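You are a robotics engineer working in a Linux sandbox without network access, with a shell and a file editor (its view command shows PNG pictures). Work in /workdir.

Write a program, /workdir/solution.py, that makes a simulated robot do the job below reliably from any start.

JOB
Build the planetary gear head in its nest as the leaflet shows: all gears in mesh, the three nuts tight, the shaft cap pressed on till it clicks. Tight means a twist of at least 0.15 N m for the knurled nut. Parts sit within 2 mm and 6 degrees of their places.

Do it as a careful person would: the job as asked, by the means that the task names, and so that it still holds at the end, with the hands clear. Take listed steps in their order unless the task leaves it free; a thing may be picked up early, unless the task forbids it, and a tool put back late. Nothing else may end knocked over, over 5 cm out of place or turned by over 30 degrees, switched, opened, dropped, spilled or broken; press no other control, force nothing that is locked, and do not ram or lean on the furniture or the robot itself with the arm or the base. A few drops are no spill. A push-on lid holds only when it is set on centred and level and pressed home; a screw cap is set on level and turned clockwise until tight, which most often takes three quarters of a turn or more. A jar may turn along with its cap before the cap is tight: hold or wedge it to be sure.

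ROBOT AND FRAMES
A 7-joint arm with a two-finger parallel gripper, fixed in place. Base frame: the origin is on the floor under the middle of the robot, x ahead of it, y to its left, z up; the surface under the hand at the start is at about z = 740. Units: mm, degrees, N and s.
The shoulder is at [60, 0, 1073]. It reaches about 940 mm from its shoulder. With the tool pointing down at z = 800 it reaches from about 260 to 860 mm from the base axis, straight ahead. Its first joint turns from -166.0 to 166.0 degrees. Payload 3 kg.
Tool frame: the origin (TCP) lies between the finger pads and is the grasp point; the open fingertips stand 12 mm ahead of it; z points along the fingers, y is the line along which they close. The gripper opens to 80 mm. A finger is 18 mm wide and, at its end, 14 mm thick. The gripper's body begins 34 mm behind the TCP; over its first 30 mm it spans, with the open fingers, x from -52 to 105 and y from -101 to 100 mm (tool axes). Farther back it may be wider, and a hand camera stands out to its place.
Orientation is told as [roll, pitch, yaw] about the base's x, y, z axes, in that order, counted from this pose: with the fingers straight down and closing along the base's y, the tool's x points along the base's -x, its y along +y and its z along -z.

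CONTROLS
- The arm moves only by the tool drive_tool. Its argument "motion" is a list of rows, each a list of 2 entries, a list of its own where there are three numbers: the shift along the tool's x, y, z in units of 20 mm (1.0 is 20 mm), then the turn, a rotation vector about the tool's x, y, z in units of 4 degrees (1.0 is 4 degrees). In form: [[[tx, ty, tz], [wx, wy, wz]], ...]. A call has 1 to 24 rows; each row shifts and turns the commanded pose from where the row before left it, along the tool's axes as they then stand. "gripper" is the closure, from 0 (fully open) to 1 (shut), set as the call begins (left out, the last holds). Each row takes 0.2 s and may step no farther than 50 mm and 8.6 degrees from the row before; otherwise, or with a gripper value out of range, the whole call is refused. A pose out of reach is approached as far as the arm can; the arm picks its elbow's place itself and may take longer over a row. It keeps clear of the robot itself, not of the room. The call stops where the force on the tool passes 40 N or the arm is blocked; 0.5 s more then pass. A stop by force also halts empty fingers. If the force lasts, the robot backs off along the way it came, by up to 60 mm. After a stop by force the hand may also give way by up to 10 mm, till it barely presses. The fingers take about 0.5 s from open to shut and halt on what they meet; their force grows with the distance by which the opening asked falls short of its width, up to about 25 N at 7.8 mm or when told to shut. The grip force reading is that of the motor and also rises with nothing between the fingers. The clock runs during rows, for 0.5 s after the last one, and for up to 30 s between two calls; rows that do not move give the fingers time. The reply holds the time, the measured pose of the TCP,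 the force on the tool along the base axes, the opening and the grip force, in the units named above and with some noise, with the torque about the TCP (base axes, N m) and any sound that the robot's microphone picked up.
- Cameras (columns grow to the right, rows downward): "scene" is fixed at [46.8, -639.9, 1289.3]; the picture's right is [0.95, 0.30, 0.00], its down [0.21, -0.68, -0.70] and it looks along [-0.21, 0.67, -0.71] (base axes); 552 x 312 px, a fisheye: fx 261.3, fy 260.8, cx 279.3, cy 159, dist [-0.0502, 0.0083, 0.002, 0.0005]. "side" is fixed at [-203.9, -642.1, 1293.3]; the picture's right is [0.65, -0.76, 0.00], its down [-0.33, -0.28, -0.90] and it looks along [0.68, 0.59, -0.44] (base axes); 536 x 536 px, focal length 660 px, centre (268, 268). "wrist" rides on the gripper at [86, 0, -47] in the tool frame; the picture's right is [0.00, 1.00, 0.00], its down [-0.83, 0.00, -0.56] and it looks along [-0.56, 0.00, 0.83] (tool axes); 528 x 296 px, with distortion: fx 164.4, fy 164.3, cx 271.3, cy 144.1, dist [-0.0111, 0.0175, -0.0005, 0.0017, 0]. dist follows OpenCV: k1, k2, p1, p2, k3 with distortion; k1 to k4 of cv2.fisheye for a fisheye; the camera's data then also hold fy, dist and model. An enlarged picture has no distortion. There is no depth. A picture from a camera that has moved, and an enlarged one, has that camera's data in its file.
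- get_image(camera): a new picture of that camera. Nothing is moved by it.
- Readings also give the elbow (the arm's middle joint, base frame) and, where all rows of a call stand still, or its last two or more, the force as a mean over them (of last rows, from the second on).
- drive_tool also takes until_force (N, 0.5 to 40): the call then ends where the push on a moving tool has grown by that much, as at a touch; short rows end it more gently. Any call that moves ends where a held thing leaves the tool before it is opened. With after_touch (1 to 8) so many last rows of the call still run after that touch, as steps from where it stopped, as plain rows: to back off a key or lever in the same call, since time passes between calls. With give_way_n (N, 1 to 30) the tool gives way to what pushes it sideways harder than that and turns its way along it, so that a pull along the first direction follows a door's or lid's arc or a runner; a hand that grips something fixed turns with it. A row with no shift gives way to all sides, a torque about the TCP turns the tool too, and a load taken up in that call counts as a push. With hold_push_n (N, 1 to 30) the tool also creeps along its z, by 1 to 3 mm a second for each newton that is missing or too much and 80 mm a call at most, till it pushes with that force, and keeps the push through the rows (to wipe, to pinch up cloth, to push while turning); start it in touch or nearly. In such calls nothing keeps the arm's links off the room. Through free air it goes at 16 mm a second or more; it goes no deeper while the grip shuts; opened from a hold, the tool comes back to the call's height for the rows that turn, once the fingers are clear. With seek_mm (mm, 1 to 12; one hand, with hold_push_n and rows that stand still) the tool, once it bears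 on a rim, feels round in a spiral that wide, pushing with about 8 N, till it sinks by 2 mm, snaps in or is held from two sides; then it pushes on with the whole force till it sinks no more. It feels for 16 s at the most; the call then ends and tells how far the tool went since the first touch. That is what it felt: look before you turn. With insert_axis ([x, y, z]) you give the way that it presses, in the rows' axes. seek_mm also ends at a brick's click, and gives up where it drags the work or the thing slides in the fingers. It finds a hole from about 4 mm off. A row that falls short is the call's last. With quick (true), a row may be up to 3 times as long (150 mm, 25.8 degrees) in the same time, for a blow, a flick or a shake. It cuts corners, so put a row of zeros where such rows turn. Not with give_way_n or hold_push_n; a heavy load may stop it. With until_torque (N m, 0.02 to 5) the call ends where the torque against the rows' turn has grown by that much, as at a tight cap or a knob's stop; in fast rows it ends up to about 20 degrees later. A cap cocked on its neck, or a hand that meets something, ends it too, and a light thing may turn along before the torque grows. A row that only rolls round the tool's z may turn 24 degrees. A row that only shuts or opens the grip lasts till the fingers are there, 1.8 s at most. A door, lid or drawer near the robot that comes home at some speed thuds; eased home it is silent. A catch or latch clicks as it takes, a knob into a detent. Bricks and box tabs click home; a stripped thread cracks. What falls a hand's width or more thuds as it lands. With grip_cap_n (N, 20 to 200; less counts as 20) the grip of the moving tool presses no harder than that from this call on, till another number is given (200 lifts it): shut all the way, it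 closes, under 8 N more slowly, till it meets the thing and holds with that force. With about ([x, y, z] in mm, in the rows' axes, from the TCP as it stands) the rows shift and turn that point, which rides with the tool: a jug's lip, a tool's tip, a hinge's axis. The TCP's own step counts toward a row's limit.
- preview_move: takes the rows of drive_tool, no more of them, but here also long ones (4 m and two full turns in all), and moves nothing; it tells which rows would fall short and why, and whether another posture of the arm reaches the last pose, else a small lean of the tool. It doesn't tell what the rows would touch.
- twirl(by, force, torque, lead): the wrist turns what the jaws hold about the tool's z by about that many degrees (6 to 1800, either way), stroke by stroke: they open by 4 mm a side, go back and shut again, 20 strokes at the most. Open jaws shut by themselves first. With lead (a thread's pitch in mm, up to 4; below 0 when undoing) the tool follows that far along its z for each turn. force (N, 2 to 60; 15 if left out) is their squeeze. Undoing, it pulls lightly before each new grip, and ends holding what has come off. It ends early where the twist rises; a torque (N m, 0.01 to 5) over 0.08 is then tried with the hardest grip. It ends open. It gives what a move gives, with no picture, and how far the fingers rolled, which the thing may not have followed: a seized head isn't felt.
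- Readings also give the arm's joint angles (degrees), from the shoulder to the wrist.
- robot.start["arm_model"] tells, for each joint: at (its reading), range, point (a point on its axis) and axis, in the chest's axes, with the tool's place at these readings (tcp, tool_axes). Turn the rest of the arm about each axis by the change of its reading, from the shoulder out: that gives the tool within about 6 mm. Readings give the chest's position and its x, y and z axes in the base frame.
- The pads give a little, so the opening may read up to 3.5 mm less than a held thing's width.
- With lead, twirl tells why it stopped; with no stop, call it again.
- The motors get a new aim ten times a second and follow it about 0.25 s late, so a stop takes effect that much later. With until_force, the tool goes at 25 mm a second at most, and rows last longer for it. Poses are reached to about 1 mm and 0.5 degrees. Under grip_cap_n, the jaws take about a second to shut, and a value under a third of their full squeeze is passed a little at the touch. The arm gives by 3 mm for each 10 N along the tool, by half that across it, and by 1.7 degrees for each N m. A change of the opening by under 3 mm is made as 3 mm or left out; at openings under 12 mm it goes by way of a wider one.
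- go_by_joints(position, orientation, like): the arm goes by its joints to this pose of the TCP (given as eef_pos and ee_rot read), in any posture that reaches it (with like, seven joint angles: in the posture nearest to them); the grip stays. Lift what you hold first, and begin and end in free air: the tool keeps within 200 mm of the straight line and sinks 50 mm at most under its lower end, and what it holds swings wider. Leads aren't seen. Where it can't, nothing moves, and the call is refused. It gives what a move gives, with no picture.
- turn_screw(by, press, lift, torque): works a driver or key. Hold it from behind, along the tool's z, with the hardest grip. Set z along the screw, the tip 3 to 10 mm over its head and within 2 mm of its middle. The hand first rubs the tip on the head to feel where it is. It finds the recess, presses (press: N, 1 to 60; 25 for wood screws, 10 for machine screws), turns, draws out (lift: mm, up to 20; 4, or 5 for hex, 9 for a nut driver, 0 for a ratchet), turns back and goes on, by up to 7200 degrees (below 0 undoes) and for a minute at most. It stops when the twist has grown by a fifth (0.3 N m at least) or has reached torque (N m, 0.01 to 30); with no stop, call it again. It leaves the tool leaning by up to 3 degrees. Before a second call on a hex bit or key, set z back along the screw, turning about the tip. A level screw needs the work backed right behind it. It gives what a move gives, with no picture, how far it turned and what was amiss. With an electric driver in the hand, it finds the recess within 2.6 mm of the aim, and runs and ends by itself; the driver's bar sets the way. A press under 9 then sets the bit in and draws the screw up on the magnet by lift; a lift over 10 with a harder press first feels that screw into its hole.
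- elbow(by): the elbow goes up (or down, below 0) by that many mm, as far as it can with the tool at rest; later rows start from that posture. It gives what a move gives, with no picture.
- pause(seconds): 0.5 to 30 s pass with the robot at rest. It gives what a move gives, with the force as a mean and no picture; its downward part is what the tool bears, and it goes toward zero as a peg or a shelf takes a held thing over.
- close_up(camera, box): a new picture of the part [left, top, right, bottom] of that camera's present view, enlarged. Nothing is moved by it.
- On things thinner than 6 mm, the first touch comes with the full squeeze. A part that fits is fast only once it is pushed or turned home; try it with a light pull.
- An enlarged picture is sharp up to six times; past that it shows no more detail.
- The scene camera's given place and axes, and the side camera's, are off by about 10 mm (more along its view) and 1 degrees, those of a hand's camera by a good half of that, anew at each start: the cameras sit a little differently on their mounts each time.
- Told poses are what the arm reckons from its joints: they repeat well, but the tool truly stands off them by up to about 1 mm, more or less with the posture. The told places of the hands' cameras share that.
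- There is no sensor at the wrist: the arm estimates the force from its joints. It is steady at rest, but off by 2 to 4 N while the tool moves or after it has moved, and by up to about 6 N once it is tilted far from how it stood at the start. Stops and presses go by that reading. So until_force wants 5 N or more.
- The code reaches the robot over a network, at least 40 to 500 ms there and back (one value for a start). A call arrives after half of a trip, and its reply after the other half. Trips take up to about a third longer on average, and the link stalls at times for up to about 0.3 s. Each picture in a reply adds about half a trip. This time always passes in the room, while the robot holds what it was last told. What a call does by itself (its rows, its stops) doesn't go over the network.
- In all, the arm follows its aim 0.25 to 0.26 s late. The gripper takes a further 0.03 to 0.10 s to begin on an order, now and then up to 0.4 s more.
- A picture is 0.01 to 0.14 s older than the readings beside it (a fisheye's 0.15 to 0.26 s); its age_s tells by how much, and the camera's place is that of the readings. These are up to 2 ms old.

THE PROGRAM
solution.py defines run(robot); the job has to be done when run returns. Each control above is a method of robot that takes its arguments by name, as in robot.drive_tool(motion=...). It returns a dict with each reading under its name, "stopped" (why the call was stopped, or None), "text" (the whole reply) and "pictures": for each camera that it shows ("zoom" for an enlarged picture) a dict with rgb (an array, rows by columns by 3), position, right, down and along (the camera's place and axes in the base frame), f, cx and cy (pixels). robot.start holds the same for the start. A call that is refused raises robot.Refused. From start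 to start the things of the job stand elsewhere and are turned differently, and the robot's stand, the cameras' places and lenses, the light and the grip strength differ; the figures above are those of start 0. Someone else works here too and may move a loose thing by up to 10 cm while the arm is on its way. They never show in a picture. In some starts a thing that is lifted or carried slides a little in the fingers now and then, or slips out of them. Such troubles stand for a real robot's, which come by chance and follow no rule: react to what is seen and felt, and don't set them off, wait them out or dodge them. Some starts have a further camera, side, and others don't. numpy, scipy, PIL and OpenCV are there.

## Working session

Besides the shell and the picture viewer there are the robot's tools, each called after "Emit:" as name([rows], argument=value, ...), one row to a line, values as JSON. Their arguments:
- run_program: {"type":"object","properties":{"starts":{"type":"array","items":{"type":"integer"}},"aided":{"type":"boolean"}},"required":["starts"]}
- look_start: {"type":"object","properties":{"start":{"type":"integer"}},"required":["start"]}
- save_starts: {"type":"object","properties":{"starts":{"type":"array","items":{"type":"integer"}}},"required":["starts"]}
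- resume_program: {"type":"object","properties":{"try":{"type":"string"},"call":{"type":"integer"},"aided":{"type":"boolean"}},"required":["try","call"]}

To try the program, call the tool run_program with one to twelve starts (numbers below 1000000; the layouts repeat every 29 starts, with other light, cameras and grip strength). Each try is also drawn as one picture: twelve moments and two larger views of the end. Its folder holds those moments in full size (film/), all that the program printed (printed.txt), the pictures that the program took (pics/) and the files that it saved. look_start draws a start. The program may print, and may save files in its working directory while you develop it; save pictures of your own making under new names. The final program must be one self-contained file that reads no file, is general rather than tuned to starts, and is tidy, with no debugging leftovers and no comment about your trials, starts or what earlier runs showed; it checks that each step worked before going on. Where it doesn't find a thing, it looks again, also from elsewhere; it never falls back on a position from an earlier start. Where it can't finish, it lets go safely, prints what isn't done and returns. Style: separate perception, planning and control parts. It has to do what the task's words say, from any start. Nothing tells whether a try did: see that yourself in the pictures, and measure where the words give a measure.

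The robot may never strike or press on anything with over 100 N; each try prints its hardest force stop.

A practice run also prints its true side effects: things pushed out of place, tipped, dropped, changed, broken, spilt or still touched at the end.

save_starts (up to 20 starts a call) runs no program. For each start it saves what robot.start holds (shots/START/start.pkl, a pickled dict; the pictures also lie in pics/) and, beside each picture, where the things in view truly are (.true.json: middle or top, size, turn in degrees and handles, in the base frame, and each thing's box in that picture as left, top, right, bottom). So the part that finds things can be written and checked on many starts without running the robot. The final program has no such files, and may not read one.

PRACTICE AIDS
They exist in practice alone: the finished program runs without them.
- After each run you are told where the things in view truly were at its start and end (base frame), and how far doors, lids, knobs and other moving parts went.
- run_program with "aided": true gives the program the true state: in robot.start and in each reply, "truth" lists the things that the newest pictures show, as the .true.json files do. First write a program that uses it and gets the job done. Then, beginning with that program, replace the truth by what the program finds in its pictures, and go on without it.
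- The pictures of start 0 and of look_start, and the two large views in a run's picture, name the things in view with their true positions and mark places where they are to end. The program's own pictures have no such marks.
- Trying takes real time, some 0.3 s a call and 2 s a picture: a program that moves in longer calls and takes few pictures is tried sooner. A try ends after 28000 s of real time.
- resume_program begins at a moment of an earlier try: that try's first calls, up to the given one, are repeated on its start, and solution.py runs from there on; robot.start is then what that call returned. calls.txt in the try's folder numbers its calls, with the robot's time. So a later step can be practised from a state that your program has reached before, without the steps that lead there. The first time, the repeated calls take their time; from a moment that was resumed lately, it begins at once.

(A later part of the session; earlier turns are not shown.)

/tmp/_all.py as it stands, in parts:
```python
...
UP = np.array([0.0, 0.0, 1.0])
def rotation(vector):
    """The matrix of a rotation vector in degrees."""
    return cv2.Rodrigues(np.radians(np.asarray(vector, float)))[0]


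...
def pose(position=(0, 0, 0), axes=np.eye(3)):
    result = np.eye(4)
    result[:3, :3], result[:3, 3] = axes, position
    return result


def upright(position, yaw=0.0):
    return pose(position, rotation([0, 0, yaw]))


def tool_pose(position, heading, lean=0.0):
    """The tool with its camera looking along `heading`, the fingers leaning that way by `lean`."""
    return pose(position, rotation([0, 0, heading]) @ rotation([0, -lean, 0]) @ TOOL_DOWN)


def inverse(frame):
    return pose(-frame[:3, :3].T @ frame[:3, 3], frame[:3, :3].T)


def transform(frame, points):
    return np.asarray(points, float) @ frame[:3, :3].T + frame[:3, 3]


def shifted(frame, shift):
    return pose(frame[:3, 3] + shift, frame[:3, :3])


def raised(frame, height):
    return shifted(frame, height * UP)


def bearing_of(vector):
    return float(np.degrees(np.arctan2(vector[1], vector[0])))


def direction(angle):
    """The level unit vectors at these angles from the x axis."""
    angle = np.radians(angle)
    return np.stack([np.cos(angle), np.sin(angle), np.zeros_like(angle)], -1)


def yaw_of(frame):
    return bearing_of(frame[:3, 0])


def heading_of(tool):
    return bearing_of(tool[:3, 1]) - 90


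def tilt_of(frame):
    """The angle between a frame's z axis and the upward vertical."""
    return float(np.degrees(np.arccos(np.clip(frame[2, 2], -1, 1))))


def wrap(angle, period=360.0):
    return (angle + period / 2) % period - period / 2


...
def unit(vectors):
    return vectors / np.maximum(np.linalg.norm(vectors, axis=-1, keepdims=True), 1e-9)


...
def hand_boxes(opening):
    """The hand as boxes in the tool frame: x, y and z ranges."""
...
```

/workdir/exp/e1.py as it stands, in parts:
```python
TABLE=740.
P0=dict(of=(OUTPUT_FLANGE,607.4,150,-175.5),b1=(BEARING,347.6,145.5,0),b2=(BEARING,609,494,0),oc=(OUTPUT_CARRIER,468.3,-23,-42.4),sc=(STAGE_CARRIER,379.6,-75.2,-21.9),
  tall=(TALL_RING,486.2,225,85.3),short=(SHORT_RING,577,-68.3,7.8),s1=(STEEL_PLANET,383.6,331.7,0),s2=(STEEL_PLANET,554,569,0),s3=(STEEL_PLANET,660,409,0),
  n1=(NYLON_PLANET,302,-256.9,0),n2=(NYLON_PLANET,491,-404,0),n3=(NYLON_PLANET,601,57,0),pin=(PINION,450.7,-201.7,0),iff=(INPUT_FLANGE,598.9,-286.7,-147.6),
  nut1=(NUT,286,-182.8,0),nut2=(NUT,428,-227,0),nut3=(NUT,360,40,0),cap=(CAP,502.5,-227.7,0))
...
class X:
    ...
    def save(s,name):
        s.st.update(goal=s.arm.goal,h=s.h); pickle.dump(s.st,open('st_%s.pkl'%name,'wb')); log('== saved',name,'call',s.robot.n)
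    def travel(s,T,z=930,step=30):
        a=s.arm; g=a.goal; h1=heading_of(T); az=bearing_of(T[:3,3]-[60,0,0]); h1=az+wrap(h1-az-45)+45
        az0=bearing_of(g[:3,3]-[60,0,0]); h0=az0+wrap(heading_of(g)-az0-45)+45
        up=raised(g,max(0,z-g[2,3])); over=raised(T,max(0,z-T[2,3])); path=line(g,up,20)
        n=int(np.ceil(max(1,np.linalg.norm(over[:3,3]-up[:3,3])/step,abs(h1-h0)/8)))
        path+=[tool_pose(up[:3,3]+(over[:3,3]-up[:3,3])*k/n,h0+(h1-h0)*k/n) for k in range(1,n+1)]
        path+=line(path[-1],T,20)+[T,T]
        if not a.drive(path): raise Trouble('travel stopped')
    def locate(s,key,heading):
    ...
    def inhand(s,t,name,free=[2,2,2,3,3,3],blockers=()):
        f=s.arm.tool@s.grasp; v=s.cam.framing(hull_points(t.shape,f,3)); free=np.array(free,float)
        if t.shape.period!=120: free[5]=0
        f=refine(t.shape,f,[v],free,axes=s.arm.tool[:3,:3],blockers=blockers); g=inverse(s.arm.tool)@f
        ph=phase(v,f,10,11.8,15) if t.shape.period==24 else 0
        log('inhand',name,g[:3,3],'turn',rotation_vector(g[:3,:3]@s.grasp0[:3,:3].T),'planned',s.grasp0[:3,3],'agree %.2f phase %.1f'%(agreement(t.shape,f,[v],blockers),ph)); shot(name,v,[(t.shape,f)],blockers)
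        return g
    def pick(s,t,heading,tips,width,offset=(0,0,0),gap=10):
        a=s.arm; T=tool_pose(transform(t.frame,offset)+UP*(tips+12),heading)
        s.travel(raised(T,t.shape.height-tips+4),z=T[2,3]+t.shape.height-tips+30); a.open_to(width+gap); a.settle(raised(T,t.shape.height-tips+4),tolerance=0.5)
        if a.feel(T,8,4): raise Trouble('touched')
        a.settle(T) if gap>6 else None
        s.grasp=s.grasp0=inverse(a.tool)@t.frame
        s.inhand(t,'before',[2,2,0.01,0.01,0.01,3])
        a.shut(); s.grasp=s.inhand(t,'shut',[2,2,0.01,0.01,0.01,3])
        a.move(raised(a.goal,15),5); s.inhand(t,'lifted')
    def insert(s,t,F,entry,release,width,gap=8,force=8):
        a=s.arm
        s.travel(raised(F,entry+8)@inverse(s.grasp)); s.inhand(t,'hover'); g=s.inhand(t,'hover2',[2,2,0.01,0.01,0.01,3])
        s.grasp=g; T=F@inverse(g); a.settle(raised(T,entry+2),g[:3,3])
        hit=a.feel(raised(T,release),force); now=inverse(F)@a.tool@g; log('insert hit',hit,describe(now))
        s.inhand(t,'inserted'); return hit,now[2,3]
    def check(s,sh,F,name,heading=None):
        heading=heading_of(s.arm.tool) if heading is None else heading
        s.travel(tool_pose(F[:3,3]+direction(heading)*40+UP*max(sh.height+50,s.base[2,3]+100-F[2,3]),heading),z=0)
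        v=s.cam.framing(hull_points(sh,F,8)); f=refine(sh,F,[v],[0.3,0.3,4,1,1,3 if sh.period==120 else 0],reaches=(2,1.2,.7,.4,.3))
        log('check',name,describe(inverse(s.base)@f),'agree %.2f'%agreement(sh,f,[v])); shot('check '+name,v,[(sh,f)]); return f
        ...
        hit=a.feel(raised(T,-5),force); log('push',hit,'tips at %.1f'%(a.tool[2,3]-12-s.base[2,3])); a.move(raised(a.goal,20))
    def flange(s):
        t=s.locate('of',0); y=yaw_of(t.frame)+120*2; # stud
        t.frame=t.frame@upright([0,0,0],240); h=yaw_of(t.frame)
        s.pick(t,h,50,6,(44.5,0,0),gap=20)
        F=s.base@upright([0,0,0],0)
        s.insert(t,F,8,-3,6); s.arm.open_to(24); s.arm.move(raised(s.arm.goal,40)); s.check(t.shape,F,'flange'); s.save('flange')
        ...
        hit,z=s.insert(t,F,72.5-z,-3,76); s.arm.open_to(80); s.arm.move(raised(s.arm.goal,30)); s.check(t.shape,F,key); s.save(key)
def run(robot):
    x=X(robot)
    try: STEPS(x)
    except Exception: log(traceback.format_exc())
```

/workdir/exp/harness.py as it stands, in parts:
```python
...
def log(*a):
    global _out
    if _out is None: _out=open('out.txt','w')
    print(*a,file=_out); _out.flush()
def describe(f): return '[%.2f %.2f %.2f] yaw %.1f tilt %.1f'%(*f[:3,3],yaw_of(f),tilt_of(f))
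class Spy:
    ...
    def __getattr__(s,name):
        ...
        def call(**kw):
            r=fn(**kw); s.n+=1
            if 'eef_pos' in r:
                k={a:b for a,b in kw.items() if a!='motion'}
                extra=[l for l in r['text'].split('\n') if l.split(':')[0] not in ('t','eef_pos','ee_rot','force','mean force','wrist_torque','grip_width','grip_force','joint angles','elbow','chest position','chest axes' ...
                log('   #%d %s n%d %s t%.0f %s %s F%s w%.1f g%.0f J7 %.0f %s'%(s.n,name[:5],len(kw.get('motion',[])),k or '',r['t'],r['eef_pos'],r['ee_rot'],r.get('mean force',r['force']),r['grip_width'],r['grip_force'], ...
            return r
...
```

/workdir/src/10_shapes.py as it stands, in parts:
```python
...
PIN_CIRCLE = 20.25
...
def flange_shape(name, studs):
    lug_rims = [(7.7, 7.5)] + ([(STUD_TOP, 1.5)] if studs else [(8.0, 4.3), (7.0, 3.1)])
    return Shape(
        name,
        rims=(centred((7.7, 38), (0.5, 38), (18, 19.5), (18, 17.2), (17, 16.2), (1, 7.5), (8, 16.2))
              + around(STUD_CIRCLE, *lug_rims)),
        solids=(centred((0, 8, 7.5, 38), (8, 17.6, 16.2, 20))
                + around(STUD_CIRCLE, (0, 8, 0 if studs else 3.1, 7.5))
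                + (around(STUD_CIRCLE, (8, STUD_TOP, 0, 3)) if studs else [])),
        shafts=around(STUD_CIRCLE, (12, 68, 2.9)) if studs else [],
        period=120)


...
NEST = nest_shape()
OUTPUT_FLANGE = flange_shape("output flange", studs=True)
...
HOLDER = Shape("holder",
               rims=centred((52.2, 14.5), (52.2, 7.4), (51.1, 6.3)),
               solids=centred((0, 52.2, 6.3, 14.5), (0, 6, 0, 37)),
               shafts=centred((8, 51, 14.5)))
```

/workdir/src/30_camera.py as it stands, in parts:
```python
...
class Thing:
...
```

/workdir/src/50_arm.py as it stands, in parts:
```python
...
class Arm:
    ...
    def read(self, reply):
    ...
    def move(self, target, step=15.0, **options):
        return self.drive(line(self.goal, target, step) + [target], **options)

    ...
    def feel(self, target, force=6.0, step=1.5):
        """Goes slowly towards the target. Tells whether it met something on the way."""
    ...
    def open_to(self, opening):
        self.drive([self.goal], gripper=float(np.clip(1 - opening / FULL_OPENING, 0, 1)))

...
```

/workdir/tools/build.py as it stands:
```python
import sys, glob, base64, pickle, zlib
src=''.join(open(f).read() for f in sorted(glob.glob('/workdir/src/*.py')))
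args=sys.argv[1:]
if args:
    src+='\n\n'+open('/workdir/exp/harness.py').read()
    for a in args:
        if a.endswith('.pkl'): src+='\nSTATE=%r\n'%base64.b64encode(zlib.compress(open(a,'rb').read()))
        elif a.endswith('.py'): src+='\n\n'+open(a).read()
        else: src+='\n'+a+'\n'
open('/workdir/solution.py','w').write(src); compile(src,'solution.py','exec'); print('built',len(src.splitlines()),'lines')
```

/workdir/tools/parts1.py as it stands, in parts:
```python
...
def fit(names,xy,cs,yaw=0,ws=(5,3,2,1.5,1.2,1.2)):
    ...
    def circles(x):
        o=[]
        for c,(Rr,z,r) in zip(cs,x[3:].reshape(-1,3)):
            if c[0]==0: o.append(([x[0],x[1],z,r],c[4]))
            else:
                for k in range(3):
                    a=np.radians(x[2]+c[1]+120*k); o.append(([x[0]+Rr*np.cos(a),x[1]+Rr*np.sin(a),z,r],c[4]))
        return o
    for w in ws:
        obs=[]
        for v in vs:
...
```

View /workdir/view/a.png

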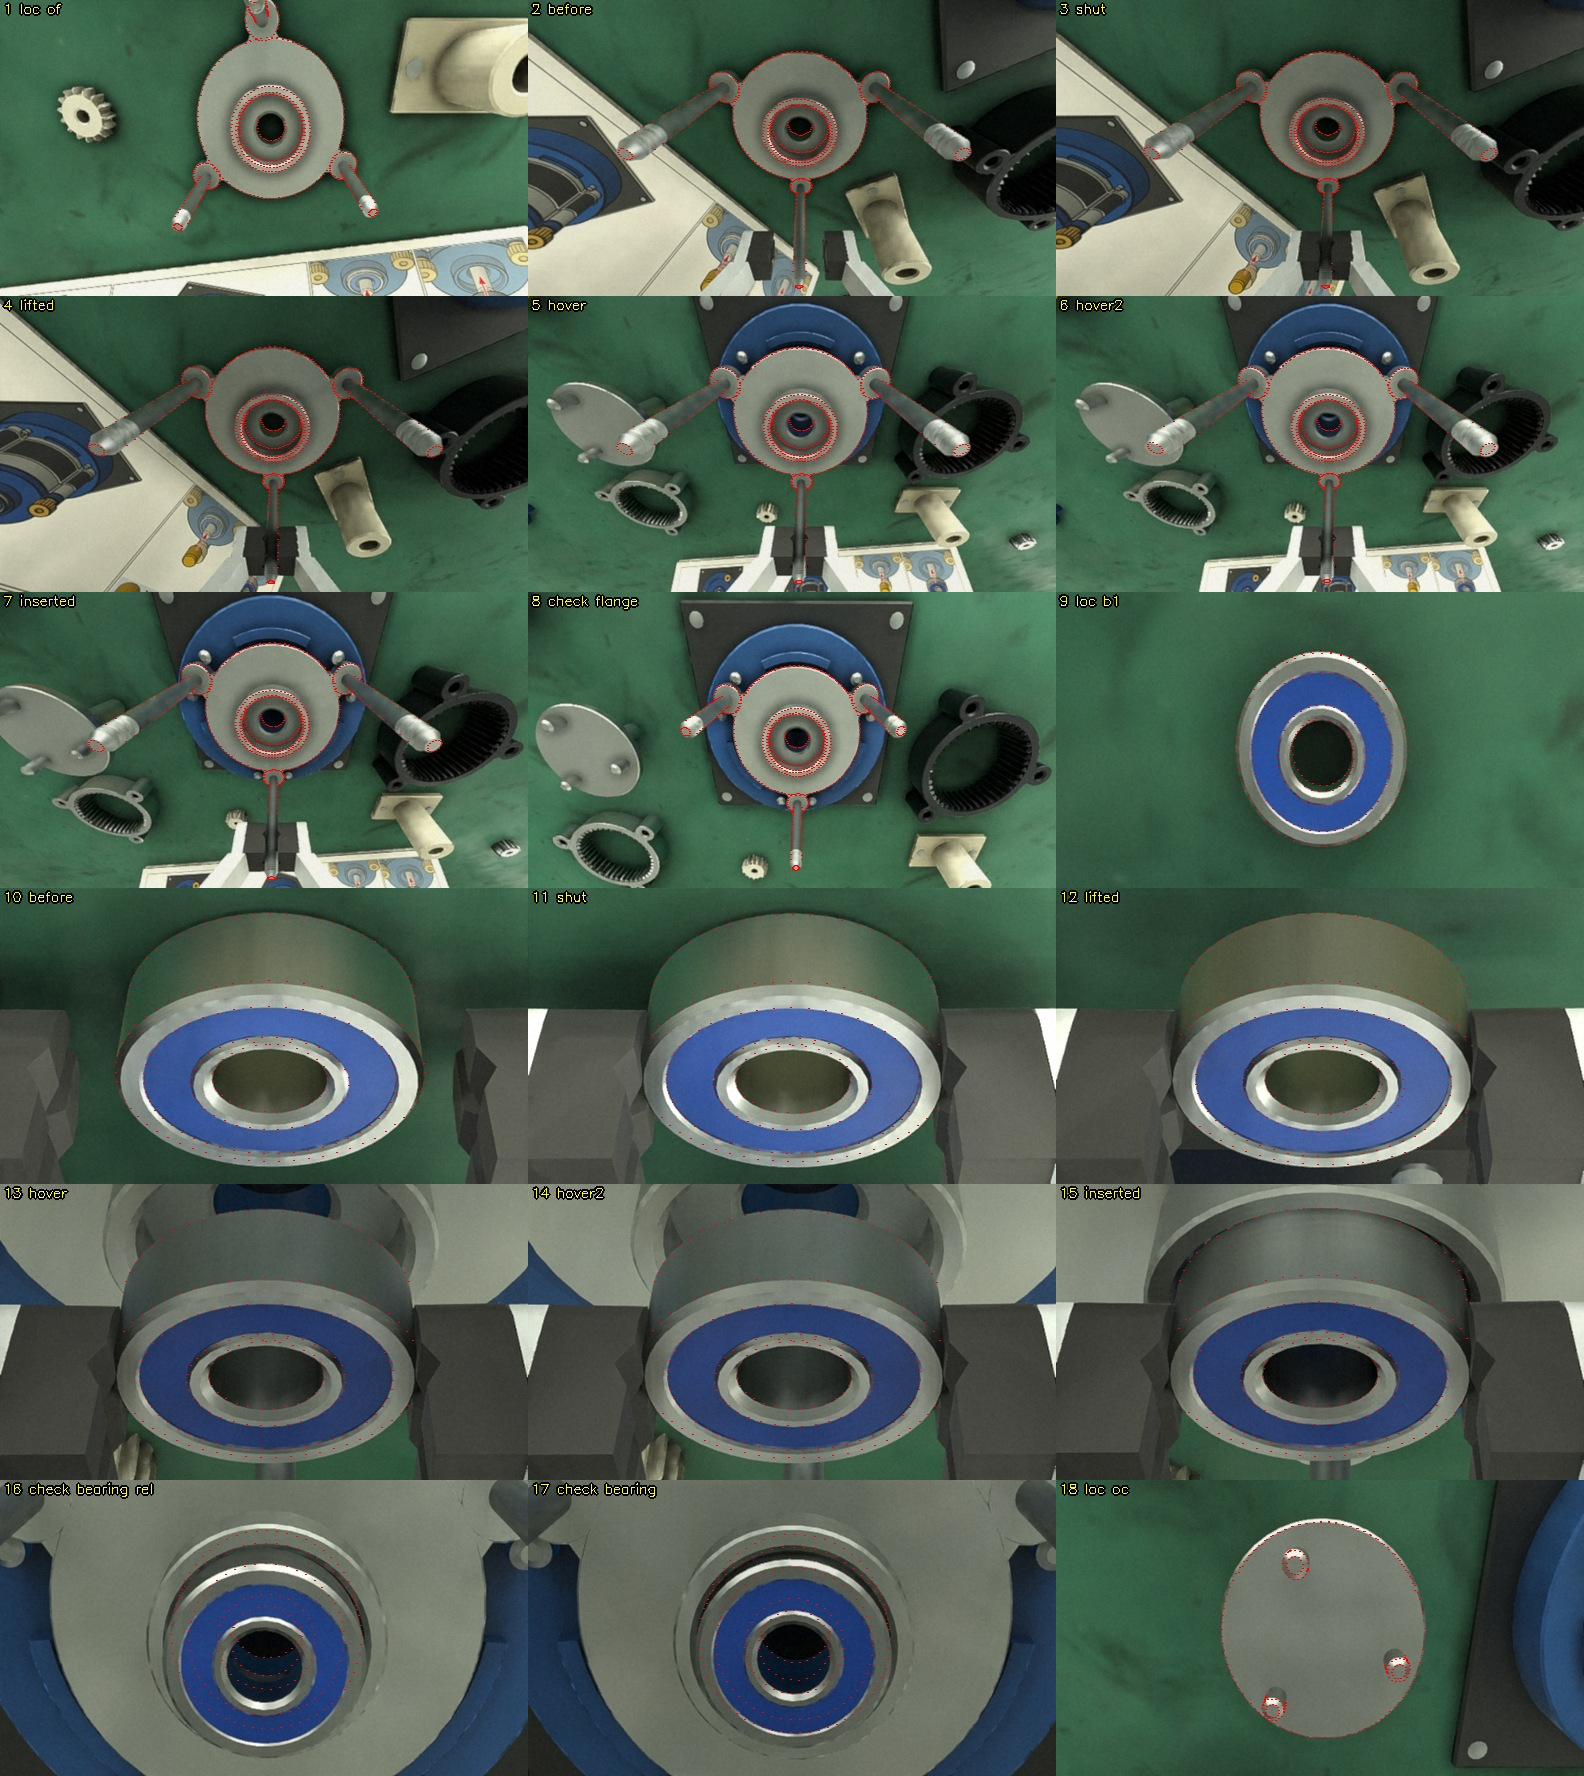

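```bash
cd /workdir; cat > src/40_plan.py <<'EOF'


# ======================================================================================
# Planning: reach, clearance, ways and grasps
# ======================================================================================

SHOULDER = np.array([60.0, 0.0, 1073.0])
WRIST_BEHIND, WRIST_ASIDE = 207.0, 88.0
WRIST_NEAREST, WRIST_EASY, WRIST_FARTHEST = 224.0, 706.0, 717.0
HEADING_MIDDLE, HEADING_SPAN = 45.0, 150.0


def azimuth_of(point):
    return bearing_of(point - SHOULDER)


def wrist_distance(tool):
    """How far the arm must stretch from the shoulder to the wrist for this pose."""
    axis = tool[:3, 2]
    behind = tool[:3, 3] - WRIST_BEHIND * axis
    outward = direction(azimuth_of(behind))
    return float(np.linalg.norm(behind - WRIST_ASIDE * unit(outward - (outward @ axis) * axis) - SHOULDER))


def split_pose(tool):
    """A tool pose as its heading, counted from the arm's azimuth, and the tilt laid over that."""
    across = np.cross(-UP, tool[:3, 2])
    tilt = unit(across) * np.degrees(np.arctan2(np.linalg.norm(across), -tool[2, 2]))
    heading = heading_of(pose(axes=rotation(-tilt) @ tool[:3, :3]))
    return HEADING_MIDDLE + wrap(heading - azimuth_of(tool[:3, 3]) - HEADING_MIDDLE), tilt


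def wrist_turn(tool):
    """How far the last joint stands from the middle of its range."""
    return abs(split_pose(tool)[0] - HEADING_MIDDLE)


def hand_points(opening):
    """Points on the hand and the wrist, in the tool frame; the fingers' points come first."""
    def surface(box, step):
        ticks = [np.linspace(low, high, int(np.ceil((high - low) / step)) + 1) for low, high in box]
        grid = np.stack(np.meshgrid(*ticks), -1).reshape(-1, 3)
        sides = (grid == np.array(box)[:, 0]) | (grid == np.array(box)[:, 1])
        return grid[(sides.sum(1) >= 2) | (grid[:, 2] == box[2][1])]

    boxes = hand_boxes(opening)
    fingers = np.concatenate([surface(box, 5) for box in boxes[:6]])
    body = np.concatenate([surface(box, 7) for box in boxes[6:7] + boxes[9:]]
                          + [surface(box, 14) for box in boxes[7:9] + [((-55, 55), (-55, 55), (-290, -130))]])
    return fingers, body


def columns_of(things):
    """The things as upright columns: x, y, top, radius."""
    columns = []
    for thing in things:
        slope = np.sin(np.radians(tilt_of(thing.frame)))
        for x, y, bottom, top, _, radius in thing.shape.solids:
            for z in np.linspace(top, bottom, 1 + int(slope * (top - bottom) / 4)):
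                middle = transform(thing.frame, [x, y, z])
                columns.append((middle[0], middle[1], middle[2] + slope * radius, radius))
    return np.array(columns).reshape(-1, 4)


def gap_to_columns(points, columns):
    """The least distance between the points and the columns."""
    if len(columns):
        points = points[points[:, 2] < columns[:, 2].max() + 30]
    if not len(points) or not len(columns):
        return 30.0
    low, high = points[:, :2].min(0) - 30, points[:, :2].max(0) + 30
    columns = columns[np.all((columns[:, :2] + columns[:, 3:] > low) & (columns[:, :2] - columns[:, 3:] < high), 1)]
    aside = np.hypot(points[:, :1] - columns[:, 0], points[:, 1:2] - columns[:, 1]) - columns[:, 3]
    above = points[:, 2:] - columns[:, 2]
    gaps = np.where((aside > 0) & (above > 0), np.hypot(aside, above), np.maximum(aside, above))
    return float(gaps.min(initial=30.0))
EOF
python3 - <<'EOF'
s=open('/workdir/exp/harness.py').read()
s=s.replace("""'chest axes')]""","""'chest axes','stops so far') and not l.startswith('joints allow')]
                extra=[l.replace('the force on the tool changed by as much as was asked; the call ended there','TOUCH')[:230] for l in extra]""")
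s=s.replace("""log('   #%d %s n%d %s t%.0f %s %s F%s w%.1f g%.0f J7 %.0f %s'%(s.n,name[:5],len(kw.get('motion',[])),k or '',r['t'],r['eef_pos'],r['ee_rot'],r.get('mean force',r['force']),r['grip_width'],r['grip_force'],r['joint angles'][6],' | '.join(extra)))""",
"""log(('   #' if k or extra else '    .')+('%d %s n%d %s t%.0f %s %s F%s w%.1f g%.0f J7=%.0f '%(s.n,name[:5],len(kw.get('motion',[])),' '.join('%s=%.3g'%(a[:5],b) if np.isscalar(b) else a for a,b in k.items()),r['t'],r['eef_pos'],r['ee_rot'],[round(x) for x in r.get('mean force',r['force'])],r['grip_width'],r['grip_force'],r['joint angles'][6])).replace(',','')+' | '.join(extra))""")
open('/workdir/exp/harness.py','w').write(s)
s=open('/workdir/exp/e1.py').read()
i=s.index("    def flange(s):"); j=s.index("def run(robot)")
s=s[:i]+'''    def obstacles(s,key):
        done=s.st.setdefault('done',[]); done.append(key)
        T=[Thing(sh,upright([x,y,TABLE],yaw)) for k,(sh,x,y,yaw) in P0.items() if k not in done]+[Thing(NEST,s.nest),Thing(OUTPUT_FLANGE,s.base),Thing(HOLDER,upright([580.7,243.5,740]))]
        return columns_of(T)
    def best(s,key,t,headings,tips,opening):
        col=s.obstacles(key); pts=np.concatenate(hand_points(opening)); R=[]
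        for h in headings:
            T=tool_pose(t.position+UP*(tips+12),h); R.append((min(gap_to_columns(transform(T,pts),col),12)-wrist_turn(T)/50-99*(wrist_turn(T)>150),h))
        log('best',max(R)); return max(R)[1]
    def flange(s):
        t=s.locate('of',0); s.obstacles('of')
        t.frame=t.frame@upright([0,0,0],240); h=yaw_of(t.frame)
        s.pick(t,h,50,6,(44.5,0,0),gap=20)
        F=s.base@upright([0,0,0],0)
        s.insert(t,F,8,-3,6); s.arm.open_to(24); s.arm.move(raised(s.arm.goal,40)); s.check(t.shape,F,'flange'); s.save('flange')
    def bearing(s,key,z,h=0):
        t=s.locate(key,0 if key=='b1' else 200); s.pick(t,s.best(key,t,range(0,360,15),5,42),5,32); F=s.base@upright([0,0,z],h+heading_of(s.arm.tool)*-1)
        hit,dz=s.insert(t,F,7 if key=='b1' else 24,2.5,32); s.arm.open_to(40); s.arm.move(raised(s.arm.goal,30)); s.check(t.shape,F,'bearing rel'); s.save(key)
    def carrier(s,key,z,tips,entry,release,yaw=None):
        t=s.locate(key,0); h=s.best(key,t,range(0,360,15),tips,65); s.pick(t,h,tips,55); F=s.base@upright([0,0,z],yaw_of(t.frame)-h)
        hit,z=s.insert(t,F,entry,release,55); s.arm.open_to(63); s.arm.move(raised(s.arm.goal,30)); s.st['c']=s.check(t.shape,F,key); s.save(key)
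    def ring(s,key,z,tips,width=76,gap=4,entry=None):
        t=s.locate(key,0); h=s.best(key,t,yaw_of(t.frame)+np.arange(6)*60,tips,width+gap); k=round((h-yaw_of(t.frame))/120+0.01); t.frame=t.frame@upright([0,0,0],120*k)
        s.pick(t,h,tips,width,gap=gap); F=s.base@upright([0,0,z],0)
        hit,z=s.insert(t,F,entry or 72.5-z,-3,76); s.arm.open_to(width+gap); s.arm.move(raised(s.arm.goal,30)); s.check(t.shape,F,key); s.save(key)
    def planet(s,key,k,carrier,plate):
        sh,x,y,_=P0[key]; far=np.hypot(x-60,y)>650
        t=s.locate(key,bearing_of([x-60,y])+(180 if far else 0))
        C=s.st['c']=s.check(carrier,s.st['c'],'pins',0); C=upright([*s.base[:2,3],C[2,3]],yaw_of(C))
        h=s.best(key,t,yaw_of(t.frame)+90+np.arange(30)*12,7,35); s.pick(t,h,7,24)
        th=yaw_of(C)+120*k; P=s.base[:3,3]+PIN_CIRCLE*direction(th)+UP*plate
        ph=th+(yaw_of(s.nest)-th)*42/15; rel=yaw_of(t.frame)-h
        opts=[(abs(wrap(ph+24*n-rel-th,180))+wrist_turn(tool_pose(P,ph+24*n-rel))/30,ph+24*n) for n in range(15)]
        F=upright(P,min(opts)[1]); log('planet heading off radial',wrap(min(opts)[1]-rel-th,180))
        hit,z=s.insert(t,F,12,5.5,24); s.arm.open_to(32); s.arm.move(raised(s.arm.goal,30)); s.check(t.shape,F,key); s.save(key)
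    def pinion(s):
        t=s.locate('pin',0); h=s.best('pin',t,range(0,360,15),27,24); s.pick(t,h,27,12); F=s.base@upright([0,0,44.6],yaw_of(t.frame)-h)
        hit,z=s.insert(t,F,12,-3,12); s.arm.open_to(22); s.arm.move(raised(s.arm.goal,40)); s.check(t.shape,F,'pinion'); s.save('pinion')
'''+s[j:]
s=s.replace("s.travel(raised(F,entry+8)@inverse(s.grasp)); s.inhand(t,'hover'); g=s.inhand(t,'hover2',[2,2,0.01,0.01,0.01,3])","s.travel(raised(F,entry+8)@inverse(s.grasp)); g=s.inhand(t,'hover',[.3,.3,.3,1,1,3])")
s=s.replace("""        s.inhand(t,'before',[2,2,0.01,0.01,0.01,3])\n""","").replace("""a.move(raised(a.goal,15),5); s.inhand(t,'lifted')""","a.move(raised(a.goal,15),5)")
s=s.replace("""        hit=a.feel(raised(T,release),force); now=inverse(F)@a.tool@g; log('insert hit',hit,describe(now))
""","""        for k in range(3):
            hit=a.feel(raised(T,release),force+2*k); now=inverse(F)@a.tool@g; log('insert hit',hit,describe(now))
            if not hit or now[2,3]<max(release,0)+1: break
            T=shifted(T,(a.tool[:3,3]-T[:3,3])*[1,1,0]); a.move(raised(T,now[2,3]+0.5))
""")
open('/workdir/exp/e1.py','w').write(s)
s=open('/workdir/src/10_shapes.py').read()
s=s.replace("(1, 7.5), (8, 16.2))","(11, 16.2))")
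open('/workdir/src/10_shapes.py','w').write(s)
EOF
python3 tools/build.py exp/e1.py "def STEPS(x):
    x.flange(); x.bearing('b1',11); x.carrier('oc',22.3-47.3,45,46,1); x.ring('tall',8,22)
    for k in range(3): x.planet('s%d'%(k+1),k,OUTPUT_CARRIER,27.3)
    x.carrier('sc',27.3,12,12,0.5); x.ring('short',39,10)
    for k in range(3): x.planet('n%d'%(k+1),k,STAGE_CARRIER,44.9)
    x.pinion(); x.ring('iff',58,9,40,10,34)"
```

```text
built 857 lines
```

Emit:
run_program(starts=[0])

```text
start 0: the program ran to its end; ended at 609 s after 374 calls; force stops 0; side effects: none; picture: runs/012_start0/film.png
truly, at the start (base frame, mm): output flange middle [599.0, 150.0, 776.0], turned -176.0 degrees; gear head bearing middle [608.0, 494.0, 745.0], turned -171.0 degrees; gear head bearing middle [346.0, 146.0, 745.0], turned -129.0 degrees; output carrier middle [467.0, -22.0, 772.0], turned -102.0 degrees; stage carrier middle [379.0, -74.0, 755.0], turned 158.0 degrees; tall ring gear middle [485.0, 233.0, 755.0], turned 85.0 degrees; short ring gear middle [583.0, -66.0, 749.0], turned 8.0 degrees; steel planet gear middle [382.0, 332.0, 746.0], turned 1.0 degrees; steel planet gear middle [553.0, 569.0, 746.0], turned 71.0 degrees; steel planet gear middle [659.0, 409.0, 746.0], turned -26.0 degrees; nylon planet gear middle [490.0, -404.0, 746.0], turned 29.0 degrees; nylon planet gear middle [600.0, 57.0, 746.0], turned -104.0 degrees; nylon planet gear middle [301.0, -256.0, 746.0], turned -103.0 degrees; input pinion middle [450.0, -201.0, 763.0], turned 115.0 degrees; input flange middle [592.0, -289.0, 749.0], turned -148.0 degrees; knurled nut middle [285.0, -182.0, 748.0], turned 165.0 degrees
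truly, at the end (base frame, mm): output flange middle [457.0, 106.0, 810.0], turned 120.0 degrees; gear head bearing middle [608.0, 494.0, 745.0], turned -171.0 degrees; gear head bearing middle [460.0, 100.0, 792.0], turned -160.0 degrees; output carrier middle [460.0, 100.0, 783.0], turned -146.0 degrees; stage carrier middle [460.0, 100.0, 818.0], turned 126.0 degrees; tall ring gear middle [467.0, 100.0, 797.0], turned 0.0 degrees; short ring gear middle [467.0, 100.0, 822.0], turned 0.0 degrees; steel planet gear middle [462.0, 79.0, 809.0], turned 177.0 degrees; steel planet gear middle [477.0, 111.0, 809.0], turned 8.0 degrees; steel planet gear middle [442.0, 109.0, 809.0], turned 56.0 degrees; nylon planet gear middle [468.0, 119.0, 827.0], turned 95.0 degrees; nylon planet gear middle [440.0, 97.0, 827.0], turned -122.0 degrees; nylon planet gear middle [472.0, 83.0, 827.0], turned 29.0 degrees; input pinion middle [462.0, 100.0, 844.0], turned 100.0 degrees; input flange middle [457.0, 106.0, 842.0], turned 120.0 degrees; knurled nut middle [285.0, -182.0, 748.0], turned 165.0 degrees
```

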